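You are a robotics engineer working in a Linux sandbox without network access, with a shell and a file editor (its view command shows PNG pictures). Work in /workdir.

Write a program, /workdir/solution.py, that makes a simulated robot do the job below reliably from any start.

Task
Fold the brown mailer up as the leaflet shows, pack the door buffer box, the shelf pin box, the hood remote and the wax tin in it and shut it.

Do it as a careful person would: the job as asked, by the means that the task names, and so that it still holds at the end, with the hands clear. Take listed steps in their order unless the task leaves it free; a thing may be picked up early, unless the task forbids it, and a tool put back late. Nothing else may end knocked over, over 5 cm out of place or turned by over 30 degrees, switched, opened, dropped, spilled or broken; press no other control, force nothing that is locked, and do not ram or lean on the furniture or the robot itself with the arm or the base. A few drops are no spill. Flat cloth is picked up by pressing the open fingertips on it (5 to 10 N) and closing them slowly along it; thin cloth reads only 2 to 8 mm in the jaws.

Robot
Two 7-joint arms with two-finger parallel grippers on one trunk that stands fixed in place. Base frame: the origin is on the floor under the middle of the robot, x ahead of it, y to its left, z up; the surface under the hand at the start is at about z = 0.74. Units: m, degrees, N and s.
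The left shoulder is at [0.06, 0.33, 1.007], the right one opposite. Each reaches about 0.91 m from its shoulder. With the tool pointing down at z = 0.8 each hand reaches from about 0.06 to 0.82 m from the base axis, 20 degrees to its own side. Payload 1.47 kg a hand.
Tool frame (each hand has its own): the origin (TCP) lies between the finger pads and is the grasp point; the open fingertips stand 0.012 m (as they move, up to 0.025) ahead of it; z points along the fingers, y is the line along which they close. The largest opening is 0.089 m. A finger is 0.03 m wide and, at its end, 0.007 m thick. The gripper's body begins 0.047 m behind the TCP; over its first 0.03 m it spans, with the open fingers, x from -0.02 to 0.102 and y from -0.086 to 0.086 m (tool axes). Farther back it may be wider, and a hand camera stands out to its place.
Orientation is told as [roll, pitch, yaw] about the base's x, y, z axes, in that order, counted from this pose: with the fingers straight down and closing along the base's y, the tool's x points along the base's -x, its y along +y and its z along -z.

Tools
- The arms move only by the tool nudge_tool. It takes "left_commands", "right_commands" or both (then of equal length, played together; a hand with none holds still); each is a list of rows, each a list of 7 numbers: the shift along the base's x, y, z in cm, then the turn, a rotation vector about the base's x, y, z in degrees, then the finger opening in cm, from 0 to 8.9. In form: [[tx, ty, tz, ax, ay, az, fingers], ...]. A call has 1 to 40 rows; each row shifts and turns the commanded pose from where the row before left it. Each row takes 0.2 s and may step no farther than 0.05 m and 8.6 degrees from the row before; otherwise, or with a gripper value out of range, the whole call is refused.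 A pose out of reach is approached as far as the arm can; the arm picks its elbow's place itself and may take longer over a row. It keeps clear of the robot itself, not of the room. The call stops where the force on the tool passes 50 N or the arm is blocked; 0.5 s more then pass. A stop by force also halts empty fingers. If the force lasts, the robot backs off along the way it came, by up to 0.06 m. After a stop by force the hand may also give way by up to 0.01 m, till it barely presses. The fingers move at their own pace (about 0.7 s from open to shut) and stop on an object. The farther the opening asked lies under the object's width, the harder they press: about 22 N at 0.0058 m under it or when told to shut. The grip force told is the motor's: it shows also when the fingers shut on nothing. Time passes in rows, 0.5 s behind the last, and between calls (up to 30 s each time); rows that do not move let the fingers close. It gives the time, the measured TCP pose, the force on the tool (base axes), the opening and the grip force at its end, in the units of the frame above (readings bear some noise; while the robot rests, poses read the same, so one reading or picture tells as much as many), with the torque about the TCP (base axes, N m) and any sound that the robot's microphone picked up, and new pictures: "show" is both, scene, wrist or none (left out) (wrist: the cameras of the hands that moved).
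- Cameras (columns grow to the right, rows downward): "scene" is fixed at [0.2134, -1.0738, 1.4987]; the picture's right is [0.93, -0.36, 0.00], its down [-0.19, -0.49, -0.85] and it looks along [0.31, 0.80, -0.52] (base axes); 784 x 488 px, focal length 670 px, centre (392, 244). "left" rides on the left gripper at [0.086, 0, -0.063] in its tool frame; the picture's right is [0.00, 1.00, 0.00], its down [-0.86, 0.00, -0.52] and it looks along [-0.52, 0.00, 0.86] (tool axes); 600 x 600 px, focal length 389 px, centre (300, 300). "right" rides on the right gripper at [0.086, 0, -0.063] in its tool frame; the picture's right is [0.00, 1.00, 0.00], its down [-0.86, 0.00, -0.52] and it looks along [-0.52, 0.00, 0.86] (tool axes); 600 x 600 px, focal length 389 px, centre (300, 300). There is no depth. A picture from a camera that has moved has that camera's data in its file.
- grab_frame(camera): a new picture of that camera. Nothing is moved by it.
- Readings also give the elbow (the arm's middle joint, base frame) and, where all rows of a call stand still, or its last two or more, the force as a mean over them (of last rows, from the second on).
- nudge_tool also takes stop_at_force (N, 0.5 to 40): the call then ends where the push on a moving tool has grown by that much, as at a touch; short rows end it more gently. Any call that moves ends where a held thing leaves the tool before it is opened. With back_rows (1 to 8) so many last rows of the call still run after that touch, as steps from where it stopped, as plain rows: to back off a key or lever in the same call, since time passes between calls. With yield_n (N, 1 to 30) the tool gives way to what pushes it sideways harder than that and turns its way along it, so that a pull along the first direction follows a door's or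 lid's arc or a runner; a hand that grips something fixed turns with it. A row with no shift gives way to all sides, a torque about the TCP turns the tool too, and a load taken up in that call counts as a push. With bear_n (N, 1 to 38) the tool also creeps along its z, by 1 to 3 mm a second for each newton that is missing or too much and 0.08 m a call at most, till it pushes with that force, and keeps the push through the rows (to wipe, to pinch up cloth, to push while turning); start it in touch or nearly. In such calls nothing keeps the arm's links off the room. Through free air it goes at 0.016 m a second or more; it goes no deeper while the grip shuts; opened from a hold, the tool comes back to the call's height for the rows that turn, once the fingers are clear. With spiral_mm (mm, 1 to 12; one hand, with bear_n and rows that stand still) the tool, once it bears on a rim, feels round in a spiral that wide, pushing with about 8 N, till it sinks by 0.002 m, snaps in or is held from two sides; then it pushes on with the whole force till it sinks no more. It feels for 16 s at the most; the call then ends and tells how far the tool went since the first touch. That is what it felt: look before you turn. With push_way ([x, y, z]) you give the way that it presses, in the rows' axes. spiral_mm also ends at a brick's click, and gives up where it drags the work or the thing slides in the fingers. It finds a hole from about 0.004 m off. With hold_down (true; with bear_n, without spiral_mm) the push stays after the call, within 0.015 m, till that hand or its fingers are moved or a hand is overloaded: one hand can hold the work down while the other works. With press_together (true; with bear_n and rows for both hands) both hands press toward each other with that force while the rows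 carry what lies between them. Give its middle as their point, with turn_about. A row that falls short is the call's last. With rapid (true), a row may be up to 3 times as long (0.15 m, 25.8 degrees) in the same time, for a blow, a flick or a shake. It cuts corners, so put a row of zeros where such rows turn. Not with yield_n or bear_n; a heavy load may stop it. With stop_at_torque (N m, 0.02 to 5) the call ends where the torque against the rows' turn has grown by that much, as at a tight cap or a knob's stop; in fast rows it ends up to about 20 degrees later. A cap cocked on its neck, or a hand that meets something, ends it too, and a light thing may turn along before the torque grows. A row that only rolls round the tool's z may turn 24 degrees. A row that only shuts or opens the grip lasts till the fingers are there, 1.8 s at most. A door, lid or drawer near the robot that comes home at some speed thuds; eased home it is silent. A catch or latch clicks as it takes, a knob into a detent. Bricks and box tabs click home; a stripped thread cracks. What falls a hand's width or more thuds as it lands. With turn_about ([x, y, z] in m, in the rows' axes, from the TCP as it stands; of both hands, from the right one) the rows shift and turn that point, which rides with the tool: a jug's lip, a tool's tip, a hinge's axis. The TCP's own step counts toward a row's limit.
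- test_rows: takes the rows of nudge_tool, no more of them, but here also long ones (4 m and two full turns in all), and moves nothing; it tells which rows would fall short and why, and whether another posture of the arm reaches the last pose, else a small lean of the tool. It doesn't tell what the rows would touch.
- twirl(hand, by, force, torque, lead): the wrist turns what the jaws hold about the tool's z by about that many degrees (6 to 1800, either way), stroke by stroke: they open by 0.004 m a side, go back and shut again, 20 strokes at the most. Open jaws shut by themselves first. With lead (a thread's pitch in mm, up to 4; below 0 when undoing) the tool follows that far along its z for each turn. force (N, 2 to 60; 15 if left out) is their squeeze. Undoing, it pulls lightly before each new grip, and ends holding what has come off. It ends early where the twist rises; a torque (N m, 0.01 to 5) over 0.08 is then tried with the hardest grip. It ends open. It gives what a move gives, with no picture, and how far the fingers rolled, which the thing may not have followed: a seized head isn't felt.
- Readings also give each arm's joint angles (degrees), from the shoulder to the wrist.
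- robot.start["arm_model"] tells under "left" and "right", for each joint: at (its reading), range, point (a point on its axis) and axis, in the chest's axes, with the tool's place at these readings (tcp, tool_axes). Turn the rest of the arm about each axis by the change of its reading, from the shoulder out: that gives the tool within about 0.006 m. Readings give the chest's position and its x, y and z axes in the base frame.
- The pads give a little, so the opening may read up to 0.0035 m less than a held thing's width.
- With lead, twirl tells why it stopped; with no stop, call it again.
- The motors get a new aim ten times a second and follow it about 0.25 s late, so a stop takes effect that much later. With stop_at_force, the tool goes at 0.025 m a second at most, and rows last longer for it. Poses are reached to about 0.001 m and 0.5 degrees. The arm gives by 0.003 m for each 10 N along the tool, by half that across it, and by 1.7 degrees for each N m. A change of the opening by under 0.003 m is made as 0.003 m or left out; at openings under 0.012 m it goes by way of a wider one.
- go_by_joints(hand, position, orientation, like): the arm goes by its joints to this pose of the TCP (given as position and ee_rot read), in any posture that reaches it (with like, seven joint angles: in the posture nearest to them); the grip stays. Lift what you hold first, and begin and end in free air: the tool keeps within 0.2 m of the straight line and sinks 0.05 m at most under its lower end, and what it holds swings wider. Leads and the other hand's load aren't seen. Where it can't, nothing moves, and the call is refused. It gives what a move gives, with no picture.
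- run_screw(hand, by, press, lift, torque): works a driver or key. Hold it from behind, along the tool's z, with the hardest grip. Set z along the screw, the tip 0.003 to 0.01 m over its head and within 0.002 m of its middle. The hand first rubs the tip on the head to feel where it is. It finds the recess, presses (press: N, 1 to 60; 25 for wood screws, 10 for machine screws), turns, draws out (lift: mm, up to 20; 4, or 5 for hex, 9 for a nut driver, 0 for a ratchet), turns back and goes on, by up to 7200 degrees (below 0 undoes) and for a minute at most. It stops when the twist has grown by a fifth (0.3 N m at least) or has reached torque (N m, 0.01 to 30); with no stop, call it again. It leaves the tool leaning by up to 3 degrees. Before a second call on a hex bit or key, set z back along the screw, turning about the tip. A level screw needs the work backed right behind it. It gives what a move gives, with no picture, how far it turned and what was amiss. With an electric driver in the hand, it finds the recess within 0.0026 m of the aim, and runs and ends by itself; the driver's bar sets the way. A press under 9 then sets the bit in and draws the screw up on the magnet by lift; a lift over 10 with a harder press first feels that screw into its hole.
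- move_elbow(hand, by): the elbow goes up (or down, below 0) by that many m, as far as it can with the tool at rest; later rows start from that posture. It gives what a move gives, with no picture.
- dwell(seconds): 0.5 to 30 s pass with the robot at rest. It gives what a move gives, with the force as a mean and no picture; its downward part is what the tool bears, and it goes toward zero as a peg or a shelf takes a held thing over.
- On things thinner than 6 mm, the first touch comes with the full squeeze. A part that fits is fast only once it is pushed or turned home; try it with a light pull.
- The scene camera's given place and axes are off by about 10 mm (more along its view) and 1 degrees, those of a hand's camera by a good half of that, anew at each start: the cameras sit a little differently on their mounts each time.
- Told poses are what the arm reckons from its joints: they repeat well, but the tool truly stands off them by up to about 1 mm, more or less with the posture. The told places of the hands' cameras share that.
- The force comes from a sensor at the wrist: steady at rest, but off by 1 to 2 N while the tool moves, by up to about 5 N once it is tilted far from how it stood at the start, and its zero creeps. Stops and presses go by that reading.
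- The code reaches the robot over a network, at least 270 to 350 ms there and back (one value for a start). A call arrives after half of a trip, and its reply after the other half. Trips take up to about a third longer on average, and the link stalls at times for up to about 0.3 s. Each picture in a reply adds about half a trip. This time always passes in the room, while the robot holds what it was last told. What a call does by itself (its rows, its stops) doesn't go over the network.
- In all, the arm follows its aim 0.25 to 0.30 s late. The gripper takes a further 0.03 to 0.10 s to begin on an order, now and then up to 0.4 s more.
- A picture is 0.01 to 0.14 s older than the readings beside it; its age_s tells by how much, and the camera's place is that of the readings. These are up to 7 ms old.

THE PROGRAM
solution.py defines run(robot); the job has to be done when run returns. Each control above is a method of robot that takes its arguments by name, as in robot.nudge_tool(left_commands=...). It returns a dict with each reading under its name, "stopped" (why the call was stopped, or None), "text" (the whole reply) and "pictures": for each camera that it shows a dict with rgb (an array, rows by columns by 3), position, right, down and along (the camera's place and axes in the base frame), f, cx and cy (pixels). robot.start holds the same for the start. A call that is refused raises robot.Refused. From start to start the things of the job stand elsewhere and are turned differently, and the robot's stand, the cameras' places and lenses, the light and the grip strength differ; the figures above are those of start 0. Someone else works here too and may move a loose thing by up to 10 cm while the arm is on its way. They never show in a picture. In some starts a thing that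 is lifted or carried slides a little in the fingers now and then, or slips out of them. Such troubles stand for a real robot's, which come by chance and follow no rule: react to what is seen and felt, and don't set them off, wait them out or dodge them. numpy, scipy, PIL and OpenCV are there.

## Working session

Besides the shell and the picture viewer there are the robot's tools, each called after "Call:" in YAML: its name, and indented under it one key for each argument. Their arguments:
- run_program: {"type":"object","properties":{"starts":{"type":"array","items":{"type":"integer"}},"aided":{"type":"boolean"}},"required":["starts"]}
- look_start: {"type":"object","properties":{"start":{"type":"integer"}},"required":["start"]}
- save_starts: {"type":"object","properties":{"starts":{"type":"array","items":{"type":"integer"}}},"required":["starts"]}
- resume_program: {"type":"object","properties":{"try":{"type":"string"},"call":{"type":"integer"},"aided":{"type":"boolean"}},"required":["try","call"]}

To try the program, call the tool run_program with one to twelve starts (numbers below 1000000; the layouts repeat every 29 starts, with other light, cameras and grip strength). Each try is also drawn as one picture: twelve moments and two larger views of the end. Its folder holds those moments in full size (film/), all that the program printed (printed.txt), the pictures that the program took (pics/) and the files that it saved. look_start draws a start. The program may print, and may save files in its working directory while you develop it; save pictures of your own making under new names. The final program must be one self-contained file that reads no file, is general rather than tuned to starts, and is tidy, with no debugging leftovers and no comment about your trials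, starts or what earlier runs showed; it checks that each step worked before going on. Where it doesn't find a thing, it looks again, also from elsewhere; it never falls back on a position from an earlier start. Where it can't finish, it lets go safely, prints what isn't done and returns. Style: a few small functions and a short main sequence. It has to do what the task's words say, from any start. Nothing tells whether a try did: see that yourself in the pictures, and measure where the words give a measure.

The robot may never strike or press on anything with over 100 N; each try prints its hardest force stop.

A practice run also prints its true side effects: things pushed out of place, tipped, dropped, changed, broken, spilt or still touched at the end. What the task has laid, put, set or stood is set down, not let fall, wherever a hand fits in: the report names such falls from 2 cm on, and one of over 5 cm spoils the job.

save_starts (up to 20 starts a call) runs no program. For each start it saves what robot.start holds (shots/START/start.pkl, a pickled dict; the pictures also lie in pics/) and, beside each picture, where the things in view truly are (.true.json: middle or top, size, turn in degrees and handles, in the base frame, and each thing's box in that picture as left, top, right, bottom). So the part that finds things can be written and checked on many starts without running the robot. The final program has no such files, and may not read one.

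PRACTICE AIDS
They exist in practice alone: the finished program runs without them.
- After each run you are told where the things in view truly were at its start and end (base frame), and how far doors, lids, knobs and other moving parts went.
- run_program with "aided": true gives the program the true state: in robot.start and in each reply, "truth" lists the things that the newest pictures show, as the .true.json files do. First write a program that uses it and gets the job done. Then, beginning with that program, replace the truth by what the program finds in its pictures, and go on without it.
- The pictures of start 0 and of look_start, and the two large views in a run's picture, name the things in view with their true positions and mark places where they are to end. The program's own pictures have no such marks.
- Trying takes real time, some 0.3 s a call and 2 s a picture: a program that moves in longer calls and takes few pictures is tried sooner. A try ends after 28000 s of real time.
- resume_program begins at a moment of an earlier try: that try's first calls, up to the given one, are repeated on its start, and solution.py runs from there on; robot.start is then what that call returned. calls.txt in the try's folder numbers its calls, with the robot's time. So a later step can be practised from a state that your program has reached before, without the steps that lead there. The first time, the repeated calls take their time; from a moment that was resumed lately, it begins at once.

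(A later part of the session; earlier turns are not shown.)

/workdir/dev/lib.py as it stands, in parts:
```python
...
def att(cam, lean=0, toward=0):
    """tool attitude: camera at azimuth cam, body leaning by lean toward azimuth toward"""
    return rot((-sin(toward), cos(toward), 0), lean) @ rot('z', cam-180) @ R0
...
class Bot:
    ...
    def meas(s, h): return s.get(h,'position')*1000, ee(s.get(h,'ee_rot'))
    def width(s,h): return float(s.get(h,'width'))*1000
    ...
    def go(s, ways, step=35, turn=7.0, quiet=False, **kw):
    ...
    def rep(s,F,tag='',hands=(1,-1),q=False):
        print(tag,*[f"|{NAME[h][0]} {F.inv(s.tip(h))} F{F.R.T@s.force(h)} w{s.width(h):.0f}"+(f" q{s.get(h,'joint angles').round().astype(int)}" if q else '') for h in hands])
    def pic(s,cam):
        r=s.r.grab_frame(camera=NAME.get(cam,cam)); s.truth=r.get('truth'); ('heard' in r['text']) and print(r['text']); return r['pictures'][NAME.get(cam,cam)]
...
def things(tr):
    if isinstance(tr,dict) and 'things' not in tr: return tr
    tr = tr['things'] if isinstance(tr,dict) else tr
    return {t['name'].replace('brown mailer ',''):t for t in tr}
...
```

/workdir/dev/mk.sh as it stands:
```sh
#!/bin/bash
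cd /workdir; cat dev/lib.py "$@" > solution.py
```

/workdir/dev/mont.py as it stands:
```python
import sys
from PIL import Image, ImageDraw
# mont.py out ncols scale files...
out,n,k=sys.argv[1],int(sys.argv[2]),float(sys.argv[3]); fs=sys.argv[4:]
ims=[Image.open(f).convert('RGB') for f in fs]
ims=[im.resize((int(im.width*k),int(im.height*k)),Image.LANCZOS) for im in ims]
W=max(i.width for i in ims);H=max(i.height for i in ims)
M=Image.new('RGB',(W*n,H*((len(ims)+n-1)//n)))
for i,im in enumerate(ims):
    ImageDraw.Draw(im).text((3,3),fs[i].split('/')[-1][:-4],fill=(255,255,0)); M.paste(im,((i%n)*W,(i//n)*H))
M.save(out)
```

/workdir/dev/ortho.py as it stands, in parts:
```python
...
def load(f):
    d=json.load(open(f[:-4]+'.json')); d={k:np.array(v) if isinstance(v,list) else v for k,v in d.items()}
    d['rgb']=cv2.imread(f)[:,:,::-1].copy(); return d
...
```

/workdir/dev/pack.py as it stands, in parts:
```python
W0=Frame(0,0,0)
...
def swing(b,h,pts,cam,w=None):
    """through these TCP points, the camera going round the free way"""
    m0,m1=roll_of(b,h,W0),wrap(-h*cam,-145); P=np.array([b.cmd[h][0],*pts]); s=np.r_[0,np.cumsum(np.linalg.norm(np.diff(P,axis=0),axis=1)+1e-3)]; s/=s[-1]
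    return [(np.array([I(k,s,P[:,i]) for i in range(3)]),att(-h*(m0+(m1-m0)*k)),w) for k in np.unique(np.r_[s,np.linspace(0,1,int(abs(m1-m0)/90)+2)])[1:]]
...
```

```bash
cd /workdir
ls runs/048_start9/pics | tail -4; python3 dev/mont.py dev/v.png 3 0.7 $(ls runs/048_start9/pics/*.png | tail -3); grep -c heard runs/048_start9/printed.txt
```

```text
570_right.json
570_right.png
571_scene.json
571_scene.png
0
```

View /workdir/dev/v.png

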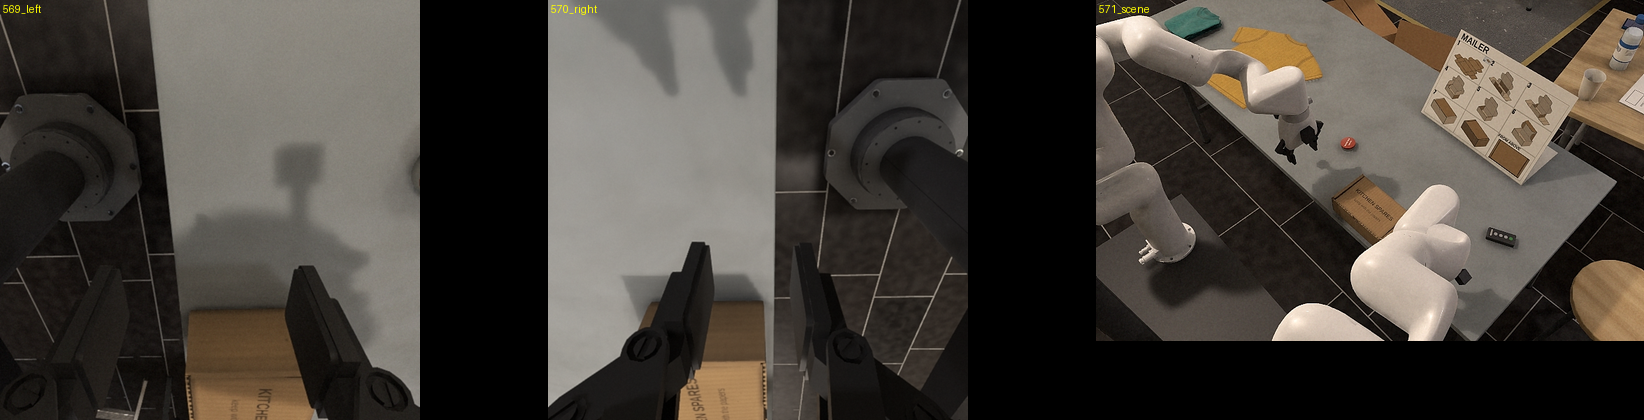

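```bash
cd /workdir; cat > dev/e.py <<'E'
def run(robot):
    b=Bot(robot); out=[]
    for p,cam,lean in (((385,230,420),165,12),((620,170,290),0,0),((560,114,317),-90,0)):
        ways={}
        for h in (1,-1):
            ways[h]=swing(b,h,[W0.P((p[0],h*p[1],p[2]))],-h*cam,89); q,A,w=ways[h][-1]; ways[h][-1]=(q,att(-h*cam,lean,-h*cam),w)
        b.go(ways,turn=8.4); b.rep(W0,cam,q=True)
        for h in (1,-1):
            P=b.pic(h); out.append(dict(h=h,pic=P,tool=b.meas(h),w=b.width(h),truth=things(b.truth)))
    pickle.dump(out,open('views.pkl','wb'))
E
dev/mk.sh dev/steps.py dev/pack.py dev/lid.py dev/e.py
```

```text
(no output)
```

Call:
run_program:
  starts: [29,62,95,126,162,192,228,260]
  aided: true

```text
start 29: the program ran to its end; ended at 14 s after 9 calls; force stops 0; side effects: none; picture: runs/049_start29/film.png
truly, at the start (base frame, m): brown mailer middle [0.529, -0.102, 0.741], turned -99.0 degrees; door buffer box middle [0.627, -0.422, 0.748], turned -73.0 degrees; brown mailer inside top [0.533, -0.103, 0.743], turned -99.0 degrees; shelf pin box middle [0.659, 0.282, 0.749], turned 52.0 degrees; hood remote middle [0.654, -0.322, 0.748], turned 106.0 degrees; wax tin middle [0.744, 0.078, 0.749], turned 146.0 degrees; brown mailer right wall top middle [0.502, -0.265, 0.741], turned to 0.0 degrees (shut 90.0, open 0.0); brown mailer right outer wall middle [0.507, -0.231, 0.741], turned to -0.0 degrees (shut 90.0, open 0.0); brown mailer right inner wall middle [0.496, -0.299, 0.741], turned to 0.0 degrees (shut 90.0, open 0.0); brown mailer right front ear middle [0.421, -0.207, 0.741], turned to -0.0 degrees (shut 90.0, open 0.0); brown mailer right back ear middle [0.597, -0.237, 0.741], turned to 0.0 degrees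 (shut 90.0, open 0.0); brown mailer front wall middle [0.44, -0.088, 0.741], turned to 0.0 degrees (shut 90.0, open 0.0); brown mailer back wall middle [0.618, -0.117, 0.741], turned to -0.0 degrees (shut 90.0, open 0.0); brown mailer right lid wing middle [0.688, -0.241, 0.741], turned to 0.0 degrees (shut 90.0, open 0.0); brown mailer left front ear middle [0.461, 0.032, 0.741], turned to -0.0 degrees (shut 90.0, open 0.0); brown mailer lid middle [0.706, -0.132, 0.741], turned to -0.0 degrees (shut 90.0, open 0.0)
truly, at the end (base frame, m): brown mailer middle [0.529, -0.102, 0.741], turned -99.0 degrees; door buffer box middle [0.627, -0.422, 0.748], turned -73.0 degrees; brown mailer inside top [0.533, -0.103, 0.743], turned -99.0 degrees; shelf pin box middle [0.659, 0.282, 0.749], turned 52.0 degrees; hood remote middle [0.654, -0.322, 0.748], turned 106.0 degrees; wax tin middle [0.744, 0.078, 0.749], turned 146.0 degrees; brown mailer left inner wall middle [0.562, 0.094, 0.741], turned to 0.0 degrees (shut 90.0, open 0.0); brown mailer left wall top middle [0.556, 0.06, 0.741], turned to 0.0 degrees (shut 90.0, open 0.0); brown mailer back wall middle [0.618, -0.117, 0.741], turned to -0.0 degrees (shut 90.0, open 0.0); brown mailer left outer wall middle [0.55, 0.026, 0.741], turned to -0.0 degrees (shut 90.0, open 0.0); brown mailer front wall middle [0.44, -0.088, 0.741], turned to 0.0 degrees (shut 90.0, open 0.0); brown mailer right back ear middle [0.597, -0.237, 0.741], turned to 0.0 degrees (shut 90.0, open 0.0); brown mailer right outer wall middle [0.507, -0.231, 0.741], turned to -0.0 degrees (shut 90.0, open 0.0); brown mailer left front ear middle [0.461, 0.032, 0.741], turned to -0.0 degrees (shut 90.0, open 0.0); brown mailer left back ear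 middle [0.637, 0.003, 0.741], turned to 0.0 degrees (shut 90.0, open 0.0); brown mailer lid middle [0.706, -0.132, 0.741], turned to -0.0 degrees (shut 90.0, open 0.0)
truly, parts that move: brown mailer right wall top turns from 90 (shut) to 0 (open) degrees: 0 at the start, 0 to 0 on the way, 0 at the end; brown mailer right outer wall turns from 90 (shut) to 0 (open) degrees: -0 at the start, -0 to -0 on the way, -0 at the end; brown mailer right inner wall turns from 90 (shut) to 0 (open) degrees: 0 at the start, 0 to 0 on the way, 0 at the end; brown mailer right front ear turns from 90 (shut) to 0 (open) degrees: -0 at the start, -0 to -0 on the way, -0 at the end; brown mailer right back ear turns from 90 (shut) to 0 (open) degrees: 0 at the start, 0 to 0 on the way, 0 at the end; brown mailer front wall turns from 90 (shut) to 0 (open) degrees: 0 at the start, 0 to 0 on the way, 0 at the end; brown mailer back wall turns from 90 (shut) to 0 (open) degrees: -0 at the start, -0 to -0 on the way, -0 at the end; brown mailer right lid wing turns from 90 (shut) to 0 (open) degrees: 0 at the start, 0 to 0 on the way, 0 at the end
165 |l [387.7 230.4 408.1] F[ 0.3 -0.3  0.2] w89 q[  38  -33  -10  117  -14   86 -136] |r [ 387.1 -231.2  407.9] F[ 0.5 -0.3 -0.2] w89 q[  64  -38  -25  116  -26   92 -124]
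0 |l [621.8 170.1 277.9] F[ 0.1  0.  -0.1] w89 q[ 26  22 -13  78   5  80  13] |r [ 621.5 -170.6  277.4] F[ 0.3  0.  -0.1] w89 q[ 46  26 -41  78  17  82   6]
-90 |l [560.8 112.8 303.6] F[ 0.2 -0.5 -0.2] w89 q[ 40  14 -20  85   5  81 110] |r [ 561.3 -114.4  304.1] F[0.1 0.5 0.1] w89 q[ 70  22 -58  85  18  83 101]

start 62: the program ran to its end; ended at 14 s after 9 calls; force stops 0; side effects: none; picture: runs/049_start62/film.png
truly, at the start (base frame, m): brown mailer middle [0.612, 0.052, 0.741], turned 57.0 degrees; door buffer box middle [0.513, -0.327, 0.748], turned -156.0 degrees; brown mailer inside top [0.609, 0.054, 0.743], turned 57.0 degrees; shelf pin box middle [0.518, 0.341, 0.749], turned -41.0 degrees; hood remote middle [0.676, -0.352, 0.748], turned 89.0 degrees; wax tin middle [0.8, 0.292, 0.749], turned 24.0 degrees; brown mailer lid middle [0.461, 0.149, 0.741], turned to -0.0 degrees (shut 90.0, open 0.0); brown mailer tuck flap middle [0.39, 0.195, 0.741], turned to -0.0 degrees (shut 90.0, open 0.0); brown mailer left lid wing middle [0.401, 0.057, 0.741], turned to 0.0 degrees (shut 90.0, open 0.0); brown mailer back wall middle [0.536, 0.101, 0.741], turned to -0.0 degrees (shut 90.0, open 0.0); brown mailer right lid wing middle [0.52, 0.242, 0.741], turned to 0.0 degrees (shut 90.0, open 0.0); brown mailer left back ear middle [0.472, -0.002, 0.741], turned to 0.0 degrees (shut 90.0, open 0.0); brown mailer left inner wall middle [0.505, -0.115, 0.741], turned to 0.0 degrees (shut 90.0, open 0.0); brown mailer right back ear middle [0.603, 0.202, 0.741], turned to 0.0 degrees (shut 90.0, open 0.0); brown mailer left wall top middle [0.523, -0.087, 0.741], turned to 0.0 degrees (shut 90.0, open 0.0); brown mailer left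 outer wall middle [0.542, -0.057, 0.741], turned to -0.0 degrees (shut 90.0, open 0.0)
truly, at the end (base frame, m): brown mailer middle [0.612, 0.052, 0.741], turned 57.0 degrees; door buffer box middle [0.513, -0.327, 0.748], turned -156.0 degrees; brown mailer inside top [0.609, 0.054, 0.743], turned 57.0 degrees; shelf pin box middle [0.518, 0.341, 0.749], turned -41.0 degrees; hood remote middle [0.676, -0.352, 0.748], turned 89.0 degrees; wax tin middle [0.8, 0.292, 0.749], turned 24.0 degrees; brown mailer back wall middle [0.536, 0.101, 0.741], turned to -0.0 degrees (shut 90.0, open 0.0); brown mailer left wall top middle [0.523, -0.087, 0.741], turned to 0.0 degrees (shut 90.0, open 0.0); brown mailer left inner wall middle [0.505, -0.115, 0.741], turned to 0.0 degrees (shut 90.0, open 0.0); brown mailer left outer wall middle [0.542, -0.057, 0.741], turned to -0.0 degrees (shut 90.0, open 0.0); brown mailer left front ear middle [0.622, -0.098, 0.741], turned to -0.0 degrees (shut 90.0, open 0.0); brown mailer right back ear middle [0.603, 0.202, 0.741], turned to 0.0 degrees (shut 90.0, open 0.0); brown mailer lid middle [0.461, 0.149, 0.741], turned to -0.0 degrees (shut 90.0, open 0.0); brown mailer right outer wall middle [0.683, 0.162, 0.741], turned to -0.0 degrees (shut 90.0, open 0.0); brown mailer right lid wing middle [0.52, 0.242, 0.741], turned to 0.0 degrees (shut 90.0, open 0.0); brown mailer left back ear middle [0.472, -0.002, 0.741], turned to 0.0 degrees (shut 90.0, open 0.0)
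truly, parts that move: brown mailer lid turns from 90 (shut) to 0 (open) degrees: -0 at the start, -0 to -0 on the way, -0 at the end; brown mailer tuck flap turns from 90 (shut) to 0 (open) degrees: -0 at the start, -0 to -0 on the way, -0 at the end; brown mailer left lid wing turns from 90 (shut) to 0 (open) degrees: 0 at the start, 0 to 0 on the way, 0 at the end; brown mailer back wall turns from 90 (shut) to 0 (open) degrees: -0 at the start, -0 to -0 on the way, -0 at the end; brown mailer right lid wing turns from 90 (shut) to 0 (open) degrees: 0 at the start, 0 to 0 on the way, 0 at the end; brown mailer left back ear turns from 90 (shut) to 0 (open) degrees: 0 at the start, 0 to 0 on the way, 0 at the end; brown mailer left inner wall turns from 90 (shut) to 0 (open) degrees: 0 at the start, 0 to 0 on the way, 0 at the end; brown mailer right back ear turns from 90 (shut) to 0 (open) degrees: 0 at the start, 0 to 0 on the way, 0 at the end
165 |l [387.4 231.1 409. ] F[ 0.3 -0.2  0.3] w89 q[  66  -38  -26  116  -26   92 -124] |r [ 387.8 -231.   408.3] F[0.  0.  0.2] w89 q[  69  -39  -28  116  -28   93 -122]
0 |l [622.  169.9 277.6] F[-0.2  0.  -0.2] w89 q[ 47  27 -43  77  18  82   5] |r [ 621.1 -171.1  277.6] F[-0.1  0.4  0. ] w89 q[ 50  28 -46  78  20  82   4]
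-90 |l [561.  112.7 304.2] F[0.1 0.1 0.2] w89 q[ 72  23 -61  85  20  84 100] |r [ 560.8 -113.1  304.9] F[ 0.2 -0.1 -0.1] w89 q[ 74  26 -67  85  24  85  98]

start 95: the program ran to its end; ended at 13 s after 9 calls; force stops 0; side effects: none; picture: runs/049_start95/film.png
truly, at the start (base frame, m): brown mailer middle [0.51, 0.035, 0.741], turned -99.0 degrees; door buffer box middle [0.775, -0.165, 0.748], turned 95.0 degrees; brown mailer inside top [0.514, 0.034, 0.743], turned -99.0 degrees; shelf pin box middle [0.487, 0.358, 0.749], turned -75.0 degrees; hood remote middle [0.636, -0.237, 0.748], turned 44.0 degrees; wax tin middle [0.701, 0.195, 0.749], turned -161.0 degrees; brown mailer right inner wall middle [0.479, -0.162, 0.741], turned to 0.0 degrees (shut 90.0, open 0.0); brown mailer right wall top middle [0.485, -0.128, 0.741], turned to 0.0 degrees (shut 90.0, open 0.0); brown mailer right outer wall middle [0.49, -0.093, 0.741], turned to -0.0 degrees (shut 90.0, open 0.0); brown mailer right front ear middle [0.403, -0.071, 0.741], turned to -0.0 degrees (shut 90.0, open 0.0); brown mailer left front ear middle [0.441, 0.169, 0.741], turned to -0.0 degrees (shut 90.0, open 0.0); brown mailer left wall top middle [0.536, 0.198, 0.741], turned to 0.0 degrees (shut 90.0, open 0.0); brown mailer left inner wall middle [0.541, 0.232, 0.741], turned to 0.0 degrees (shut 90.0, open 0.0); brown mailer left outer wall middle [0.53, 0.163, 0.741], turned to -0.0 degrees (shut 90.0, open 0.0); brown mailer right back ear middle [0.58, -0.098, 0.741], turned to 0.0 degrees (shut 90.0, open 0.0); brown mailer front wall middle [0.421, 0.049, 0.741], turned to 0.0 degrees (shut 90.0, open 0.0)
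truly, at the end (base frame, m): brown mailer middle [0.51, 0.035, 0.741], turned -99.0 degrees; door buffer box middle [0.775, -0.165, 0.748], turned 95.0 degrees; brown mailer inside top [0.514, 0.034, 0.743], turned -99.0 degrees; shelf pin box middle [0.487, 0.358, 0.749], turned -75.0 degrees; hood remote middle [0.636, -0.237, 0.748], turned 44.0 degrees; wax tin middle [0.701, 0.195, 0.749], turned -161.0 degrees; brown mailer right back ear middle [0.58, -0.098, 0.741], turned to 0.0 degrees (shut 90.0, open 0.0); brown mailer left outer wall middle [0.53, 0.163, 0.741], turned to -0.0 degrees (shut 90.0, open 0.0); brown mailer left back ear middle [0.617, 0.141, 0.741], turned to 0.0 degrees (shut 90.0, open 0.0); brown mailer right outer wall middle [0.49, -0.093, 0.741], turned to -0.0 degrees (shut 90.0, open 0.0); brown mailer right wall top middle [0.485, -0.128, 0.741], turned to 0.0 degrees (shut 90.0, open 0.0); brown mailer left wall top middle [0.536, 0.198, 0.741], turned to 0.0 degrees (shut 90.0, open 0.0); brown mailer right inner wall middle [0.479, -0.162, 0.741], turned to 0.0 degrees (shut 90.0, open 0.0); brown mailer back wall middle [0.6, 0.021, 0.741], turned to -0.0 degrees (shut 90.0, open 0.0); brown mailer right lid wing middle [0.671, -0.102, 0.741], turned to 0.0 degrees (shut 90.0, open 0.0); brown mailer left inner wall middle [0.541, 0.232, 0.741], turned to 0.0 degrees (shut 90.0, open 0.0)
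truly, parts that move: brown mailer right inner wall turns from 90 (shut) to 0 (open) degrees: 0 at the start, 0 to 0 on the way, 0 at the end; brown mailer right wall top turns from 90 (shut) to 0 (open) degrees: 0 at the start, 0 to 0 on the way, 0 at the end; brown mailer right outer wall turns from 90 (shut) to 0 (open) degrees: -0 at the start, -0 to -0 on the way, -0 at the end; brown mailer right front ear turns from 90 (shut) to 0 (open) degrees: -0 at the start, -0 to -0 on the way, -0 at the end; brown mailer left front ear turns from 90 (shut) to 0 (open) degrees: -0 at the start, -0 to -0 on the way, -0 at the end; brown mailer left wall top turns from 90 (shut) to 0 (open) degrees: 0 at the start, 0 to 0 on the way, 0 at the end; brown mailer left inner wall turns from 90 (shut) to 0 (open) degrees: 0 at the start, 0 to 0 on the way, 0 at the end; brown mailer left outer wall turns from 90 (shut) to 0 (open) degrees: -0 at the start, -0 to -0 on the way, -0 at the end
165 |l [387.1 230.8 408. ] F[-0.2  0.1  0.4] w89 q[  60  -36  -23  116  -23   91 -127] |r [ 386.9 -231.3  408.6] F[ 0.   0.3 -0.1] w89 q[  69  -40  -28  116  -28   93 -122]
0 |l [620.9 170.  278.4] F[-0.3  0.  -0.1] w89 q[ 44  25 -37  78  15  81   7] |r [ 620.9 -170.5  278.2] F[-0.3  0.3 -0.1] w89 q[ 50  28 -47  78  20  83   4]
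-90 |l [560.9 113.6 303.9] F[ 0.  -0.3  0.1] w89 q[ 65  19 -52  86  15  82 104] |r [ 560.7 -113.9  304.4] F[0.1 0.1 0.1] w89 q[ 75  26 -67  85  24  85  98]

start 126: the program ran to its end; ended at 9 s after 9 calls; force stops 0; side effects: none; picture: runs/049_start126/film.png
truly, at the start (base frame, m): brown mailer middle [0.609, -0.167, 0.741], turned -96.0 degrees; door buffer box middle [0.773, -0.427, 0.748], turned 162.0 degrees; brown mailer inside top [0.613, -0.167, 0.743], turned -96.0 degrees; shelf pin box middle [0.7, 0.092, 0.749], turned 55.0 degrees; hood remote middle [0.563, -0.466, 0.748], turned 114.0 degrees; wax tin middle [0.597, 0.163, 0.749], turned -174.0 degrees; brown mailer left front ear middle [0.533, -0.037, 0.741], turned to -0.0 degrees (shut 90.0, open 0.0); brown mailer left inner wall middle [0.629, 0.032, 0.741], turned to 0.0 degrees (shut 90.0, open 0.0); brown mailer left wall top middle [0.626, -0.003, 0.741], turned to 0.0 degrees (shut 90.0, open 0.0); brown mailer right front ear middle [0.508, -0.278, 0.741], turned to -0.0 degrees (shut 90.0, open 0.0); brown mailer left outer wall middle [0.622, -0.037, 0.741], turned to -0.0 degrees (shut 90.0, open 0.0); brown mailer right inner wall middle [0.589, -0.365, 0.741], turned to 0.0 degrees (shut 90.0, open 0.0); brown mailer right wall top middle [0.592, -0.331, 0.741], turned to 0.0 degrees (shut 90.0, open 0.0); brown mailer right outer wall middle [0.596, -0.296, 0.741], turned to -0.0 degrees (shut 90.0, open 0.0); brown mailer left back ear middle [0.71, -0.055, 0.741], turned to 0.0 degrees (shut 90.0, open 0.0); brown mailer front wall middle [0.519, -0.157, 0.741], turned to 0.0 degrees (shut 90.0, open 0.0)
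truly, at the end (base frame, m): brown mailer middle [0.609, -0.167, 0.741], turned -96.0 degrees; door buffer box middle [0.773, -0.427, 0.748], turned 162.0 degrees; brown mailer inside top [0.613, -0.167, 0.743], turned -96.0 degrees; shelf pin box middle [0.7, 0.092, 0.749], turned 55.0 degrees; hood remote middle [0.563, -0.466, 0.748], turned 114.0 degrees; wax tin middle [0.597, 0.163, 0.749], turned -174.0 degrees; brown mailer right front ear middle [0.508, -0.278, 0.741], turned to -0.0 degrees (shut 90.0, open 0.0); brown mailer front wall middle [0.519, -0.157, 0.741], turned to 0.0 degrees (shut 90.0, open 0.0); brown mailer right outer wall middle [0.596, -0.296, 0.741], turned to -0.0 degrees (shut 90.0, open 0.0); brown mailer right wall top middle [0.592, -0.331, 0.741], turned to 0.0 degrees (shut 90.0, open 0.0); brown mailer left front ear middle [0.533, -0.037, 0.741], turned to -0.0 degrees (shut 90.0, open 0.0); brown mailer right inner wall middle [0.589, -0.365, 0.741], turned to 0.0 degrees (shut 90.0, open 0.0)
truly, parts that move: brown mailer left front ear turns from 90 (shut) to 0 (open) degrees: -0 at the start, -0 to -0 on the way, -0 at the end; brown mailer left inner wall turns from 90 (shut) to 0 (open) degrees: 0 at the start, 0 to 0 on the way, 0 at the end; brown mailer left wall top turns from 90 (shut) to 0 (open) degrees: 0 at the start, 0 to 0 on the way, 0 at the end; brown mailer right front ear turns from 90 (shut) to 0 (open) degrees: -0 at the start, -0 to -0 on the way, -0 at the end; brown mailer left outer wall turns from 90 (shut) to 0 (open) degrees: -0 at the start, -0 to -0 on the way, -0 at the end; brown mailer right inner wall turns from 90 (shut) to 0 (open) degrees: 0 at the start, 0 to 0 on the way, 0 at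 the end; brown mailer right wall top turns from 90 (shut) to 0 (open) degrees: 0 at the start, 0 to 0 on the way, 0 at the end; brown mailer right outer wall turns from 90 (shut) to 0 (open) degrees: -0 at the start, -0 to -0 on the way, -0 at the end
165 |l [387.1 231.6 407.8] F[ 0.1  0.  -0.4] w89 q[   1  -34   13  118    2   85 -152] |r [ 387.9 -230.2  407.9] F[ 0.3 -0.2 -0.1] w89 q[-66 -61  39 114  40 104 169]
  > right hand out of reach, approached as far as the arm can: row 5 (row 5: joint 7 at its end (1 is at the shoulder); short by 0.014 m and 8.0 degrees)
OFF left 206.3 123.5 [  -9.1  -18.9   23.3  109.     2.5   84.4 -110.3]
OFF right 220.1 132.3 [-128.6  -94.4   16.6  100.8   78.9  155.5  175.4]
0 |l [445.2 215.5 375.9] F[-0.2  0.   0. ] w89 q[  -9  -19   23  109    2   84 -110] |r [ 433.4 -218.7  381.9] F[-0.2 -0.1 -0.2] w89 q[-129  -94   17  101   79  156  175]
  > right hand out of reach, approached as far as the arm can: row 1 (row 1: the arm would meet the robot's body; short by 0.007 m and 8.0 degrees)
OFF left 163.6 154.4 [ -10.1  -17.6   24.5  108.     2.5   84.6 -102.1]
OFF right 182.0 137.9 [-128.5  -94.4   16.6  100.8   78.9  155.4  175.3]
-90 |l [448.9 212.1 373.5] F[ 0.   0.  -0.1] w89 q[ -10  -18   24  108    2   85 -102] |r [ 433.2 -218.7  381.9] F[-0.1  0.   0.2] w89 q[-128  -94   17  101   79  155  175]

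start 162: the program ran to its end; ended at 8 s after 9 calls; force stops 0; side effects: none; picture: runs/049_start162/film.png
truly, at the start (base frame, m): brown mailer middle [0.547, -0.216, 0.741], turned -76.0 degrees; door buffer box middle [0.802, -0.386, 0.748], turned 34.0 degrees; brown mailer inside top [0.551, -0.215, 0.743], turned -76.0 degrees; shelf pin box middle [0.544, 0.235, 0.749], turned 167.0 degrees; hood remote middle [0.62, -0.505, 0.748], turned 174.0 degrees; wax tin middle [0.713, 0.023, 0.749], turned 47.0 degrees; brown mailer right front ear middle [0.49, -0.355, 0.741], turned to -0.0 degrees (shut 90.0, open 0.0); brown mailer right outer wall middle [0.578, -0.342, 0.741], turned to -0.0 degrees (shut 90.0, open 0.0); brown mailer front wall middle [0.46, -0.237, 0.741], turned to 0.0 degrees (shut 90.0, open 0.0); brown mailer left inner wall middle [0.499, -0.023, 0.741], turned to 0.0 degrees (shut 90.0, open 0.0); brown mailer right wall top middle [0.587, -0.376, 0.741], turned to 0.0 degrees (shut 90.0, open 0.0); brown mailer right inner wall middle [0.595, -0.409, 0.741], turned to 0.0 degrees (shut 90.0, open 0.0); brown mailer left wall top middle [0.508, -0.056, 0.741], turned to 0.0 degrees (shut 90.0, open 0.0); brown mailer left outer wall middle [0.516, -0.09, 0.741], turned to -0.0 degrees (shut 90.0, open 0.0); brown mailer right back ear middle [0.663, -0.312, 0.741], turned to 0.0 degrees (shut 90.0, open 0.0); brown mailer left front ear middle [0.432, -0.12, 0.741], turned to -0.0 degrees (shut 90.0, open 0.0)
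truly, at the end (base frame, m): brown mailer middle [0.547, -0.216, 0.741], turned -76.0 degrees; door buffer box middle [0.802, -0.386, 0.748], turned 34.0 degrees; brown mailer inside top [0.551, -0.215, 0.743], turned -76.0 degrees; shelf pin box middle [0.544, 0.235, 0.749], turned 167.0 degrees; hood remote middle [0.62, -0.505, 0.748], turned 174.0 degrees; wax tin middle [0.713, 0.023, 0.749], turned 47.0 degrees; brown mailer front wall middle [0.46, -0.237, 0.741], turned to 0.0 degrees (shut 90.0, open 0.0); brown mailer left front ear middle [0.432, -0.12, 0.741], turned to -0.0 degrees (shut 90.0, open 0.0); brown mailer right front ear middle [0.49, -0.355, 0.741], turned to -0.0 degrees (shut 90.0, open 0.0); brown mailer left outer wall middle [0.516, -0.09, 0.741], turned to -0.0 degrees (shut 90.0, open 0.0); brown mailer left wall top middle [0.508, -0.056, 0.741], turned to 0.0 degrees (shut 90.0, open 0.0); brown mailer right outer wall middle [0.578, -0.342, 0.741], turned to -0.0 degrees (shut 90.0, open 0.0); brown mailer back wall middle [0.635, -0.194, 0.741], turned to -0.0 degrees (shut 90.0, open 0.0); brown mailer left inner wall middle [0.499, -0.023, 0.741], turned to 0.0 degrees (shut 90.0, open 0.0)
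truly, parts that move: brown mailer right front ear turns from 90 (shut) to 0 (open) degrees: -0 at the start, -0 to -0 on the way, -0 at the end; brown mailer right outer wall turns from 90 (shut) to 0 (open) degrees: -0 at the start, -0 to -0 on the way, -0 at the end; brown mailer front wall turns from 90 (shut) to 0 (open) degrees: 0 at the start, 0 to 0 on the way, 0 at the end; brown mailer left inner wall turns from 90 (shut) to 0 (open) degrees: 0 at the start, 0 to 0 on the way, 0 at the end; brown mailer right wall top turns from 90 (shut) to 0 (open) degrees: 0 at the start, 0 to 0 on the way, 0 at the end; brown mailer right inner wall turns from 90 (shut) to 0 (open) degrees: 0 at the start, 0 to 0 on the way, 0 at the end; brown mailer left wall top turns from 90 (shut) to 0 (open) degrees: 0 at the start, 0 to 0 on the way, 0 at the end; brown mailer left outer wall turns from 90 (shut) to 0 (open) degrees: -0 at the start, -0 to -0 on the way, -0 at the end
165 |l [386.6 230.6 407.6] F[-0.1  0.5 -0.4] w89 q[  23  -33    0  118   -7   85 -142] |r [ 387.8 -230.1  408. ] F[0.5 0.2 0. ] w89 q[-64 -60  39 114  39 102 171]
  > right hand out of reach, approached as far as the arm can: row 5 (row 5: joint 7 at its end (1 is at the shoulder); short by 0.014 m and 8.0 degrees)
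OFF left 205.8 123.5 [  14.1  -17.2    4.7  109.1   -3.9   84.3 -104.5]
OFF right 220.3 132.3 [-128.6  -94.5   16.5  101.    79.   155.3  175.4]
0 |l [445.3 215.6 375.1] F[ 0.3 -0.1  0.2] w89 q[  14  -17    5  109   -4   84 -104] |r [ 433.6 -219.8  382.1] F[-0.3  0.3 -0.1] w89 q[-129  -94   16  101   79  155  175]
  > right hand out of reach, approached as far as the arm can: row 1 (row 1: the arm would meet the robot's body; short by 0.007 m and 8.0 degrees)
OFF left 163.2 154.2 [ 13.3 -15.7   5.4 107.9  -3.4  84.7 -97.1]
OFF right 182.6 138.0 [-128.5  -94.4   16.5  101.    79.   155.3  175.4]
-90 |l [449.3 212.4 373.1] F[0.  0.4 0. ] w89 q[ 13 -16   5 108  -3  85 -97] |r [ 433.2 -219.4  382.3] F[0.2 0.  0. ] w89 q[-128  -94   16  101   79  155  175]

start 192: the program ran to its end; ended at 14 s after 9 calls; force stops 0; side effects: none; picture: runs/049_start192/film.png
truly, at the start (base frame, m): brown mailer middle [0.571, -0.023, 0.741], turned -108.0 degrees; door buffer box middle [0.865, -0.226, 0.748], turned -99.0 degrees; brown mailer inside top [0.575, -0.024, 0.743], turned -108.0 degrees; shelf pin box middle [0.531, 0.276, 0.749], turned 168.0 degrees; hood remote middle [0.458, -0.359, 0.748], turned -60.0 degrees; wax tin middle [0.804, 0.167, 0.749], turned -153.0 degrees; brown mailer right inner wall middle [0.508, -0.212, 0.741], turned to 0.0 degrees (shut 90.0, open 0.0); brown mailer right front ear middle [0.448, -0.11, 0.741], turned to -0.0 degrees (shut 90.0, open 0.0); brown mailer right wall top middle [0.519, -0.18, 0.741], turned to 0.0 degrees (shut 90.0, open 0.0); brown mailer right outer wall middle [0.53, -0.146, 0.741], turned to -0.0 degrees (shut 90.0, open 0.0); brown mailer left front ear middle [0.525,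 0.12, 0.741], turned to -0.0 degrees (shut 90.0, open 0.0); brown mailer right back ear middle [0.617, -0.166, 0.741], turned to 0.0 degrees (shut 90.0, open 0.0); brown mailer front wall middle [0.485, 0.005, 0.741], turned to 0.0 degrees (shut 90.0, open 0.0); brown mailer left wall top middle [0.623, 0.133, 0.741], turned to 0.0 degrees (shut 90.0, open 0.0); brown mailer left outer wall middle [0.612, 0.1, 0.741], turned to -0.0 degrees (shut 90.0, open 0.0); brown mailer left inner wall middle [0.634, 0.166, 0.741], turned to 0.0 degrees (shut 90.0, open 0.0)
truly, at the end (base frame, m): brown mailer middle [0.571, -0.023, 0.741], turned -108.0 degrees; door buffer box middle [0.865, -0.226, 0.748], turned -99.0 degrees; brown mailer inside top [0.575, -0.024, 0.743], turned -108.0 degrees; shelf pin box middle [0.531, 0.276, 0.749], turned 168.0 degrees; hood remote middle [0.458, -0.359, 0.748], turned -60.0 degrees; wax tin middle [0.804, 0.167, 0.749], turned -153.0 degrees; brown mailer left front ear middle [0.525, 0.12, 0.741], turned to -0.0 degrees (shut 90.0, open 0.0); brown mailer right outer wall middle [0.53, -0.146, 0.741], turned to -0.0 degrees (shut 90.0, open 0.0); brown mailer left outer wall middle [0.612, 0.1, 0.741], turned to -0.0 degrees (shut 90.0, open 0.0); brown mailer left wall top middle [0.623, 0.133, 0.741], turned to 0.0 degrees (shut 90.0, open 0.0); brown mailer right back ear middle [0.617, -0.166, 0.741], turned to 0.0 degrees (shut 90.0, open 0.0); brown mailer right wall top middle [0.519, -0.18, 0.741], turned to 0.0 degrees (shut 90.0, open 0.0); brown mailer left inner wall middle [0.634, 0.166, 0.741], turned to 0.0 degrees (shut 90.0, open 0.0); brown mailer right inner wall middle [0.508, -0.212, 0.741], turned to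 0.0 degrees (shut 90.0, open 0.0); brown mailer right front ear middle [0.448, -0.11, 0.741], turned to -0.0 degrees (shut 90.0, open 0.0); brown mailer back wall middle [0.657, -0.052, 0.741], turned to -0.0 degrees (shut 90.0, open 0.0)
truly, parts that move: brown mailer right inner wall turns from 90 (shut) to 0 (open) degrees: 0 at the start, 0 to 0 on the way, 0 at the end; brown mailer right front ear turns from 90 (shut) to 0 (open) degrees: -0 at the start, -0 to -0 on the way, -0 at the end; brown mailer right wall top turns from 90 (shut) to 0 (open) degrees: 0 at the start, 0 to 0 on the way, 0 at the end; brown mailer right outer wall turns from 90 (shut) to 0 (open) degrees: -0 at the start, -0 to -0 on the way, -0 at the end; brown mailer left front ear turns from 90 (shut) to 0 (open) degrees: -0 at the start, -0 to -0 on the way, -0 at the end; brown mailer right back ear turns from 90 (shut) to 0 (open) degrees: 0 at the start, 0 to 0 on the way, 0 at the end; brown mailer front wall turns from 90 (shut) to 0 (open) degrees: 0 at the start, 0 to 0 on the way, 0 at the end; brown mailer left wall top turns from 90 (shut) to 0 (open) degrees: 0 at the start, 0 to 0 on the way, 0 at the end
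165 |l [387.4 230.1 408.1] F[0.2 0.  0.1] w89 q[  34  -33   -8  117  -12   86 -138] |r [ 387.6 -230.9  409.2] F[-0.1  0.1 -0.4] w89 q[  70  -39  -28  115  -28   94 -122]
0 |l [621.3 170.1 277.3] F[ 0.  -0.2  0. ] w89 q[23 22 -9 78  4 80 14] |r [ 621.8 -169.8  278. ] F[-0.2  0.  -0.3] w89 q[ 50  28 -47  78  20  82   4]
-90 |l [560.9 113.5 304.1] F[ 0.   0.1 -0.1] w89 q[ 37  14 -16  86   4  81 111] |r [ 560.9 -113.6  304.8] F[-0.6  0.2 -0.1] w89 q[ 75  26 -67  85  24  85  98]

start 228: the program ran to its end; ended at 13 s after 9 calls; force stops 0; side effects: none; picture: runs/049_start228/film.png
truly, at the start (base frame, m): brown mailer middle [0.648, 0.06, 0.741], turned 92.0 degrees; door buffer box middle [0.532, -0.242, 0.748], turned -153.0 degrees; brown mailer inside top [0.644, 0.06, 0.743], turned 92.0 degrees; shelf pin box middle [0.495, 0.293, 0.749], turned 57.0 degrees; hood remote middle [0.737, -0.273, 0.748], turned -176.0 degrees; wax tin middle [0.809, 0.214, 0.749], turned 173.0 degrees; brown mailer right lid wing middle [0.465, 0.165, 0.741], turned to 0.0 degrees (shut 90.0, open 0.0); brown mailer right back ear middle [0.555, 0.178, 0.741], turned to 0.0 degrees (shut 90.0, open 0.0); brown mailer lid middle [0.468, 0.054, 0.741], turned to -0.0 degrees (shut 90.0, open 0.0); brown mailer tuck flap middle [0.383, 0.052, 0.741], turned to -0.0 degrees (shut 90.0, open 0.0); brown mailer right wall top middle [0.643, 0.224, 0.741], turned to 0.0 degrees (shut 90.0, open 0.0); brown mailer back wall middle [0.557, 0.057, 0.741], turned to -0.0 degrees (shut 90.0, open 0.0); brown mailer right outer wall middle [0.644, 0.19, 0.741], turned to -0.0 degrees (shut 90.0, open 0.0); brown mailer right inner wall middle [0.642, 0.259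, 0.741], turned to 0.0 degrees (shut 90.0, open 0.0); brown mailer left lid wing middle [0.471, -0.056, 0.741], turned to 0.0 degrees (shut 90.0, open 0.0); brown mailer left back ear middle [0.562, -0.064, 0.741], turned to 0.0 degrees (shut 90.0, open 0.0)
truly, at the end (base frame, m): brown mailer middle [0.648, 0.06, 0.741], turned 92.0 degrees; door buffer box middle [0.532, -0.242, 0.748], turned -153.0 degrees; brown mailer inside top [0.644, 0.06, 0.743], turned 92.0 degrees; shelf pin box middle [0.495, 0.293, 0.749], turned 57.0 degrees; hood remote middle [0.737, -0.273, 0.748], turned -176.0 degrees; wax tin middle [0.809, 0.214, 0.749], turned 173.0 degrees; brown mailer left back ear middle [0.562, -0.064, 0.741], turned to 0.0 degrees (shut 90.0, open 0.0); brown mailer back wall middle [0.557, 0.057, 0.741], turned to -0.0 degrees (shut 90.0, open 0.0); brown mailer right back ear middle [0.555, 0.178, 0.741], turned to 0.0 degrees (shut 90.0, open 0.0); brown mailer left wall top middle [0.653, -0.105, 0.741], turned to 0.0 degrees (shut 90.0, open 0.0); brown mailer left inner wall middle [0.654, -0.139, 0.741], turned to 0.0 degrees (shut 90.0, open 0.0); brown mailer left outer wall middle [0.652, -0.07, 0.741], turned to -0.0 degrees (shut 90.0, open 0.0); brown mailer left lid wing middle [0.471, -0.056, 0.741], turned to 0.0 degrees (shut 90.0, open 0.0); brown mailer lid middle [0.468, 0.054, 0.741], turned to -0.0 degrees (shut 90.0, open 0.0); brown mailer right lid wing middle [0.465, 0.165, 0.741], turned to 0.0 degrees (shut 90.0, open 0.0); brown mailer right outer wall middle [0.644, 0.19, 0.741], turned to -0.0 degrees (shut 90.0, open 0.0)
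truly, parts that move: brown mailer right lid wing turns from 90 (shut) to 0 (open) degrees: 0 at the start, 0 to 0 on the way, 0 at the end; brown mailer right back ear turns from 90 (shut) to 0 (open) degrees: 0 at the start, 0 to 0 on the way, 0 at the end; brown mailer lid turns from 90 (shut) to 0 (open) degrees: -0 at the start, -0 to -0 on the way, -0 at the end; brown mailer tuck flap turns from 90 (shut) to 0 (open) degrees: -0 at the start, -0 to -0 on the way, -0 at the end; brown mailer right wall top turns from 90 (shut) to 0 (open) degrees: 0 at the start, 0 to 0 on the way, 0 at the end; brown mailer back wall turns from 90 (shut) to 0 (open) degrees: -0 at the start, -0 to -0 on the way, -0 at the end; brown mailer right outer wall turns from 90 (shut) to 0 (open) degrees: -0 at the start, -0 to -0 on the way, -0 at the end; brown mailer right inner wall turns from 90 (shut) to 0 (open) degrees: 0 at the start, 0 to 0 on the way, 0 at the end
165 |l [386.9 230.4 408. ] F[0.1 0.  0.1] w89 q[  63  -38  -25  116  -25   91 -125] |r [ 387.9 -231.   408.6] F[-0.1  0.   0. ] w89 q[  70  -39  -29  116  -28   94 -122]
0 |l [620.9 169.3 278.1] F[0.1 0.1 0.1] w89 q[ 46  26 -41  78  17  82   6] |r [ 622.  -170.3  277.4] F[ 0.2 -0.2  0.2] w89 q[ 50  29 -48  77  21  83   4]
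-90 |l [560.9 113.3 304.1] F[0.1 0.1 0.1] w89 q[ 69  21 -57  85  18  83 102] |r [ 561.1 -114.   304.9] F[ 0.2 -0.4  0. ] w89 q[ 76  27 -69  85  25  85  97]

start 260: the program ran to its end; ended at 14 s after 9 calls; force stops 0; side effects: none; picture: runs/049_start260/film.png
truly, at the start (base frame, m): brown mailer middle [0.518, -0.038, 0.741], turned -103.0 degrees; door buffer box middle [0.471, -0.33, 0.748], turned 119.0 degrees; brown mailer inside top [0.522, -0.038, 0.743], turned -103.0 degrees; shelf pin box middle [0.569, 0.278, 0.749], turned -135.0 degrees; hood remote middle [0.811, -0.327, 0.748], turned 10.0 degrees; wax tin middle [0.449, 0.2, 0.749], turned 142.0 degrees; brown mailer left front ear middle [0.459, 0.101, 0.741], turned to -0.0 degrees (shut 90.0, open 0.0); brown mailer left outer wall middle [0.548, 0.089, 0.741], turned to -0.0 degrees (shut 90.0, open 0.0); brown mailer left wall top middle [0.556, 0.123, 0.741], turned to 0.0 degrees (shut 90.0, open 0.0); brown mailer front wall middle [0.431, -0.017, 0.741], turned to 0.0 degrees (shut 90.0, open 0.0); brown mailer left inner wall middle [0.563, 0.156, 0.741], turned to 0.0 degrees (shut 90.0, open 0.0); brown mailer left back ear middle [0.633, 0.06, 0.741], turned to 0.0 degrees (shut 90.0, open 0.0); brown mailer back wall middle [0.607, -0.058, 0.741], turned to -0.0 degrees (shut 90.0, open 0.0); brown mailer right front ear middle [0.404, -0.136, 0.741], turned to -0.0 degrees (shut 90.0, open 0.0); brown mailer right inner wall middle [0.474, -0.232, 0.741], turned to 0.0 degrees (shut 90.0, open 0.0); brown mailer right wall top middle [0.481, -0.198, 0.741], turned to 0.0 degrees (shut 90.0, open 0.0)
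truly, at the end (base frame, m): brown mailer middle [0.518, -0.038, 0.741], turned -103.0 degrees; door buffer box middle [0.471, -0.33, 0.748], turned 119.0 degrees; brown mailer inside top [0.522, -0.038, 0.743], turned -103.0 degrees; shelf pin box middle [0.569, 0.278, 0.749], turned -135.0 degrees; hood remote middle [0.811, -0.327, 0.748], turned 10.0 degrees; wax tin middle [0.449, 0.2, 0.749], turned 142.0 degrees; brown mailer left wall top middle [0.556, 0.123, 0.741], turned to 0.0 degrees (shut 90.0, open 0.0); brown mailer left outer wall middle [0.548, 0.089, 0.741], turned to -0.0 degrees (shut 90.0, open 0.0); brown mailer left inner wall middle [0.563, 0.156, 0.741], turned to 0.0 degrees (shut 90.0, open 0.0); brown mailer right back ear middle [0.578, -0.176, 0.741], turned to 0.0 degrees (shut 90.0, open 0.0); brown mailer back wall middle [0.607, -0.058, 0.741], turned to -0.0 degrees (shut 90.0, open 0.0); brown mailer right outer wall middle [0.489, -0.164, 0.741], turned to -0.0 degrees (shut 90.0, open 0.0); brown mailer left back ear middle [0.633, 0.06, 0.741], turned to 0.0 degrees (shut 90.0, open 0.0); brown mailer left front ear middle [0.459, 0.101, 0.741], turned to -0.0 degrees (shut 90.0, open 0.0); brown mailer right wall top middle [0.481, -0.198, 0.741], turned to 0.0 degrees (shut 90.0, open 0.0); brown mailer right lid wing middle [0.669, -0.186, 0.741], turned to 0.0 degrees (shut 90.0, open 0.0)
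truly, parts that move: brown mailer left front ear turns from 90 (shut) to 0 (open) degrees: -0 at the start, -0 to -0 on the way, -0 at the end; brown mailer left outer wall turns from 90 (shut) to 0 (open) degrees: -0 at the start, -0 to -0 on the way, -0 at the end; brown mailer left wall top turns from 90 (shut) to 0 (open) degrees: 0 at the start, 0 to 0 on the way, 0 at the end; brown mailer front wall turns from 90 (shut) to 0 (open) degrees: 0 at the start, 0 to 0 on the way, 0 at the end; brown mailer left inner wall turns from 90 (shut) to 0 (open) degrees: 0 at the start, 0 to 0 on the way, 0 at the end; brown mailer left back ear turns from 90 (shut) to 0 (open) degrees: 0 at the start, 0 to 0 on the way, 0 at the end; brown mailer back wall turns from 90 (shut) to 0 (open) degrees: -0 at the start, -0 to -0 on the way, -0 at the end; brown mailer right front ear turns from 90 (shut) to 0 (open) degrees: -0 at the start, -0 to -0 on the way, -0 at the end
165 |l [387.7 231.1 408.8] F[-0.1 -0.4 -0.4] w89 q[  23  -32   -1  118   -8   85 -142] |r [ 387.5 -230.9  408.3] F[ 0.2 -0.1  0.1] w89 q[  70  -39  -28  116  -28   93 -122]
0 |l [621.1 170.  277.6] F[ 0.  -0.3 -0.4] w89 q[16 22  1 78  0 80 16] |r [ 621.7 -170.   277.9] F[ 0.1 -0.2 -0.4] w89 q[ 50  28 -47  78  20  83   4]
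-90 |l [561.  114.  304.8] F[-0.1  0.  -0.2] w89 q[ 29  14  -6  85   1  81 112] |r [ 561.  -114.1  304.3] F[-0.1 -0.1 -0.3] w89 q[ 75  26 -67  85  24  85  98]
```

```bash
cd /workdir
ls runs/049_start29 runs/049_start29/pics; python3 - <<'E'
import pickle,glob,numpy as np,cv2
rows=[]
for s in (29,62,95,192):
    V=pickle.load(open(f'runs/049_start{s}/views.pkl','rb'))
    rows.append(np.hstack([cv2.resize(v['pic']['rgb'],(300,300),interpolation=cv2.INTER_AREA) for v in V]))
V=[pickle.load(open(f'runs/049_start{s}/views.pkl','rb')) for s in (126,162,228,260)]
rows.append(np.hstack([cv2.resize(v[i]['pic']['rgb'],(300,300),interpolation=cv2.INTER_AREA) for v,i in ((V[0],1),(V[1],1),(V[2],0),(V[2],5),(V[3],0),(V[3],1))]))
cv2.imwrite('dev/v.png',np.vstack(rows)[:,:,::-1])
E
```

```text
runs/049_start29:
calls.txt
film
film.png
pics
printed.txt
solution.py
views.pkl

runs/049_start29/pics:
000_left.json
000_left.png
000_right.json
000_right.png
000_scene.json
000_scene.png
002_left.json
002_left.png
003_right.json
003_right.png
006_left.json
006_left.png
007_right.json
007_right.png
009_left.json
009_left.png
010_right.json
010_right.png
```

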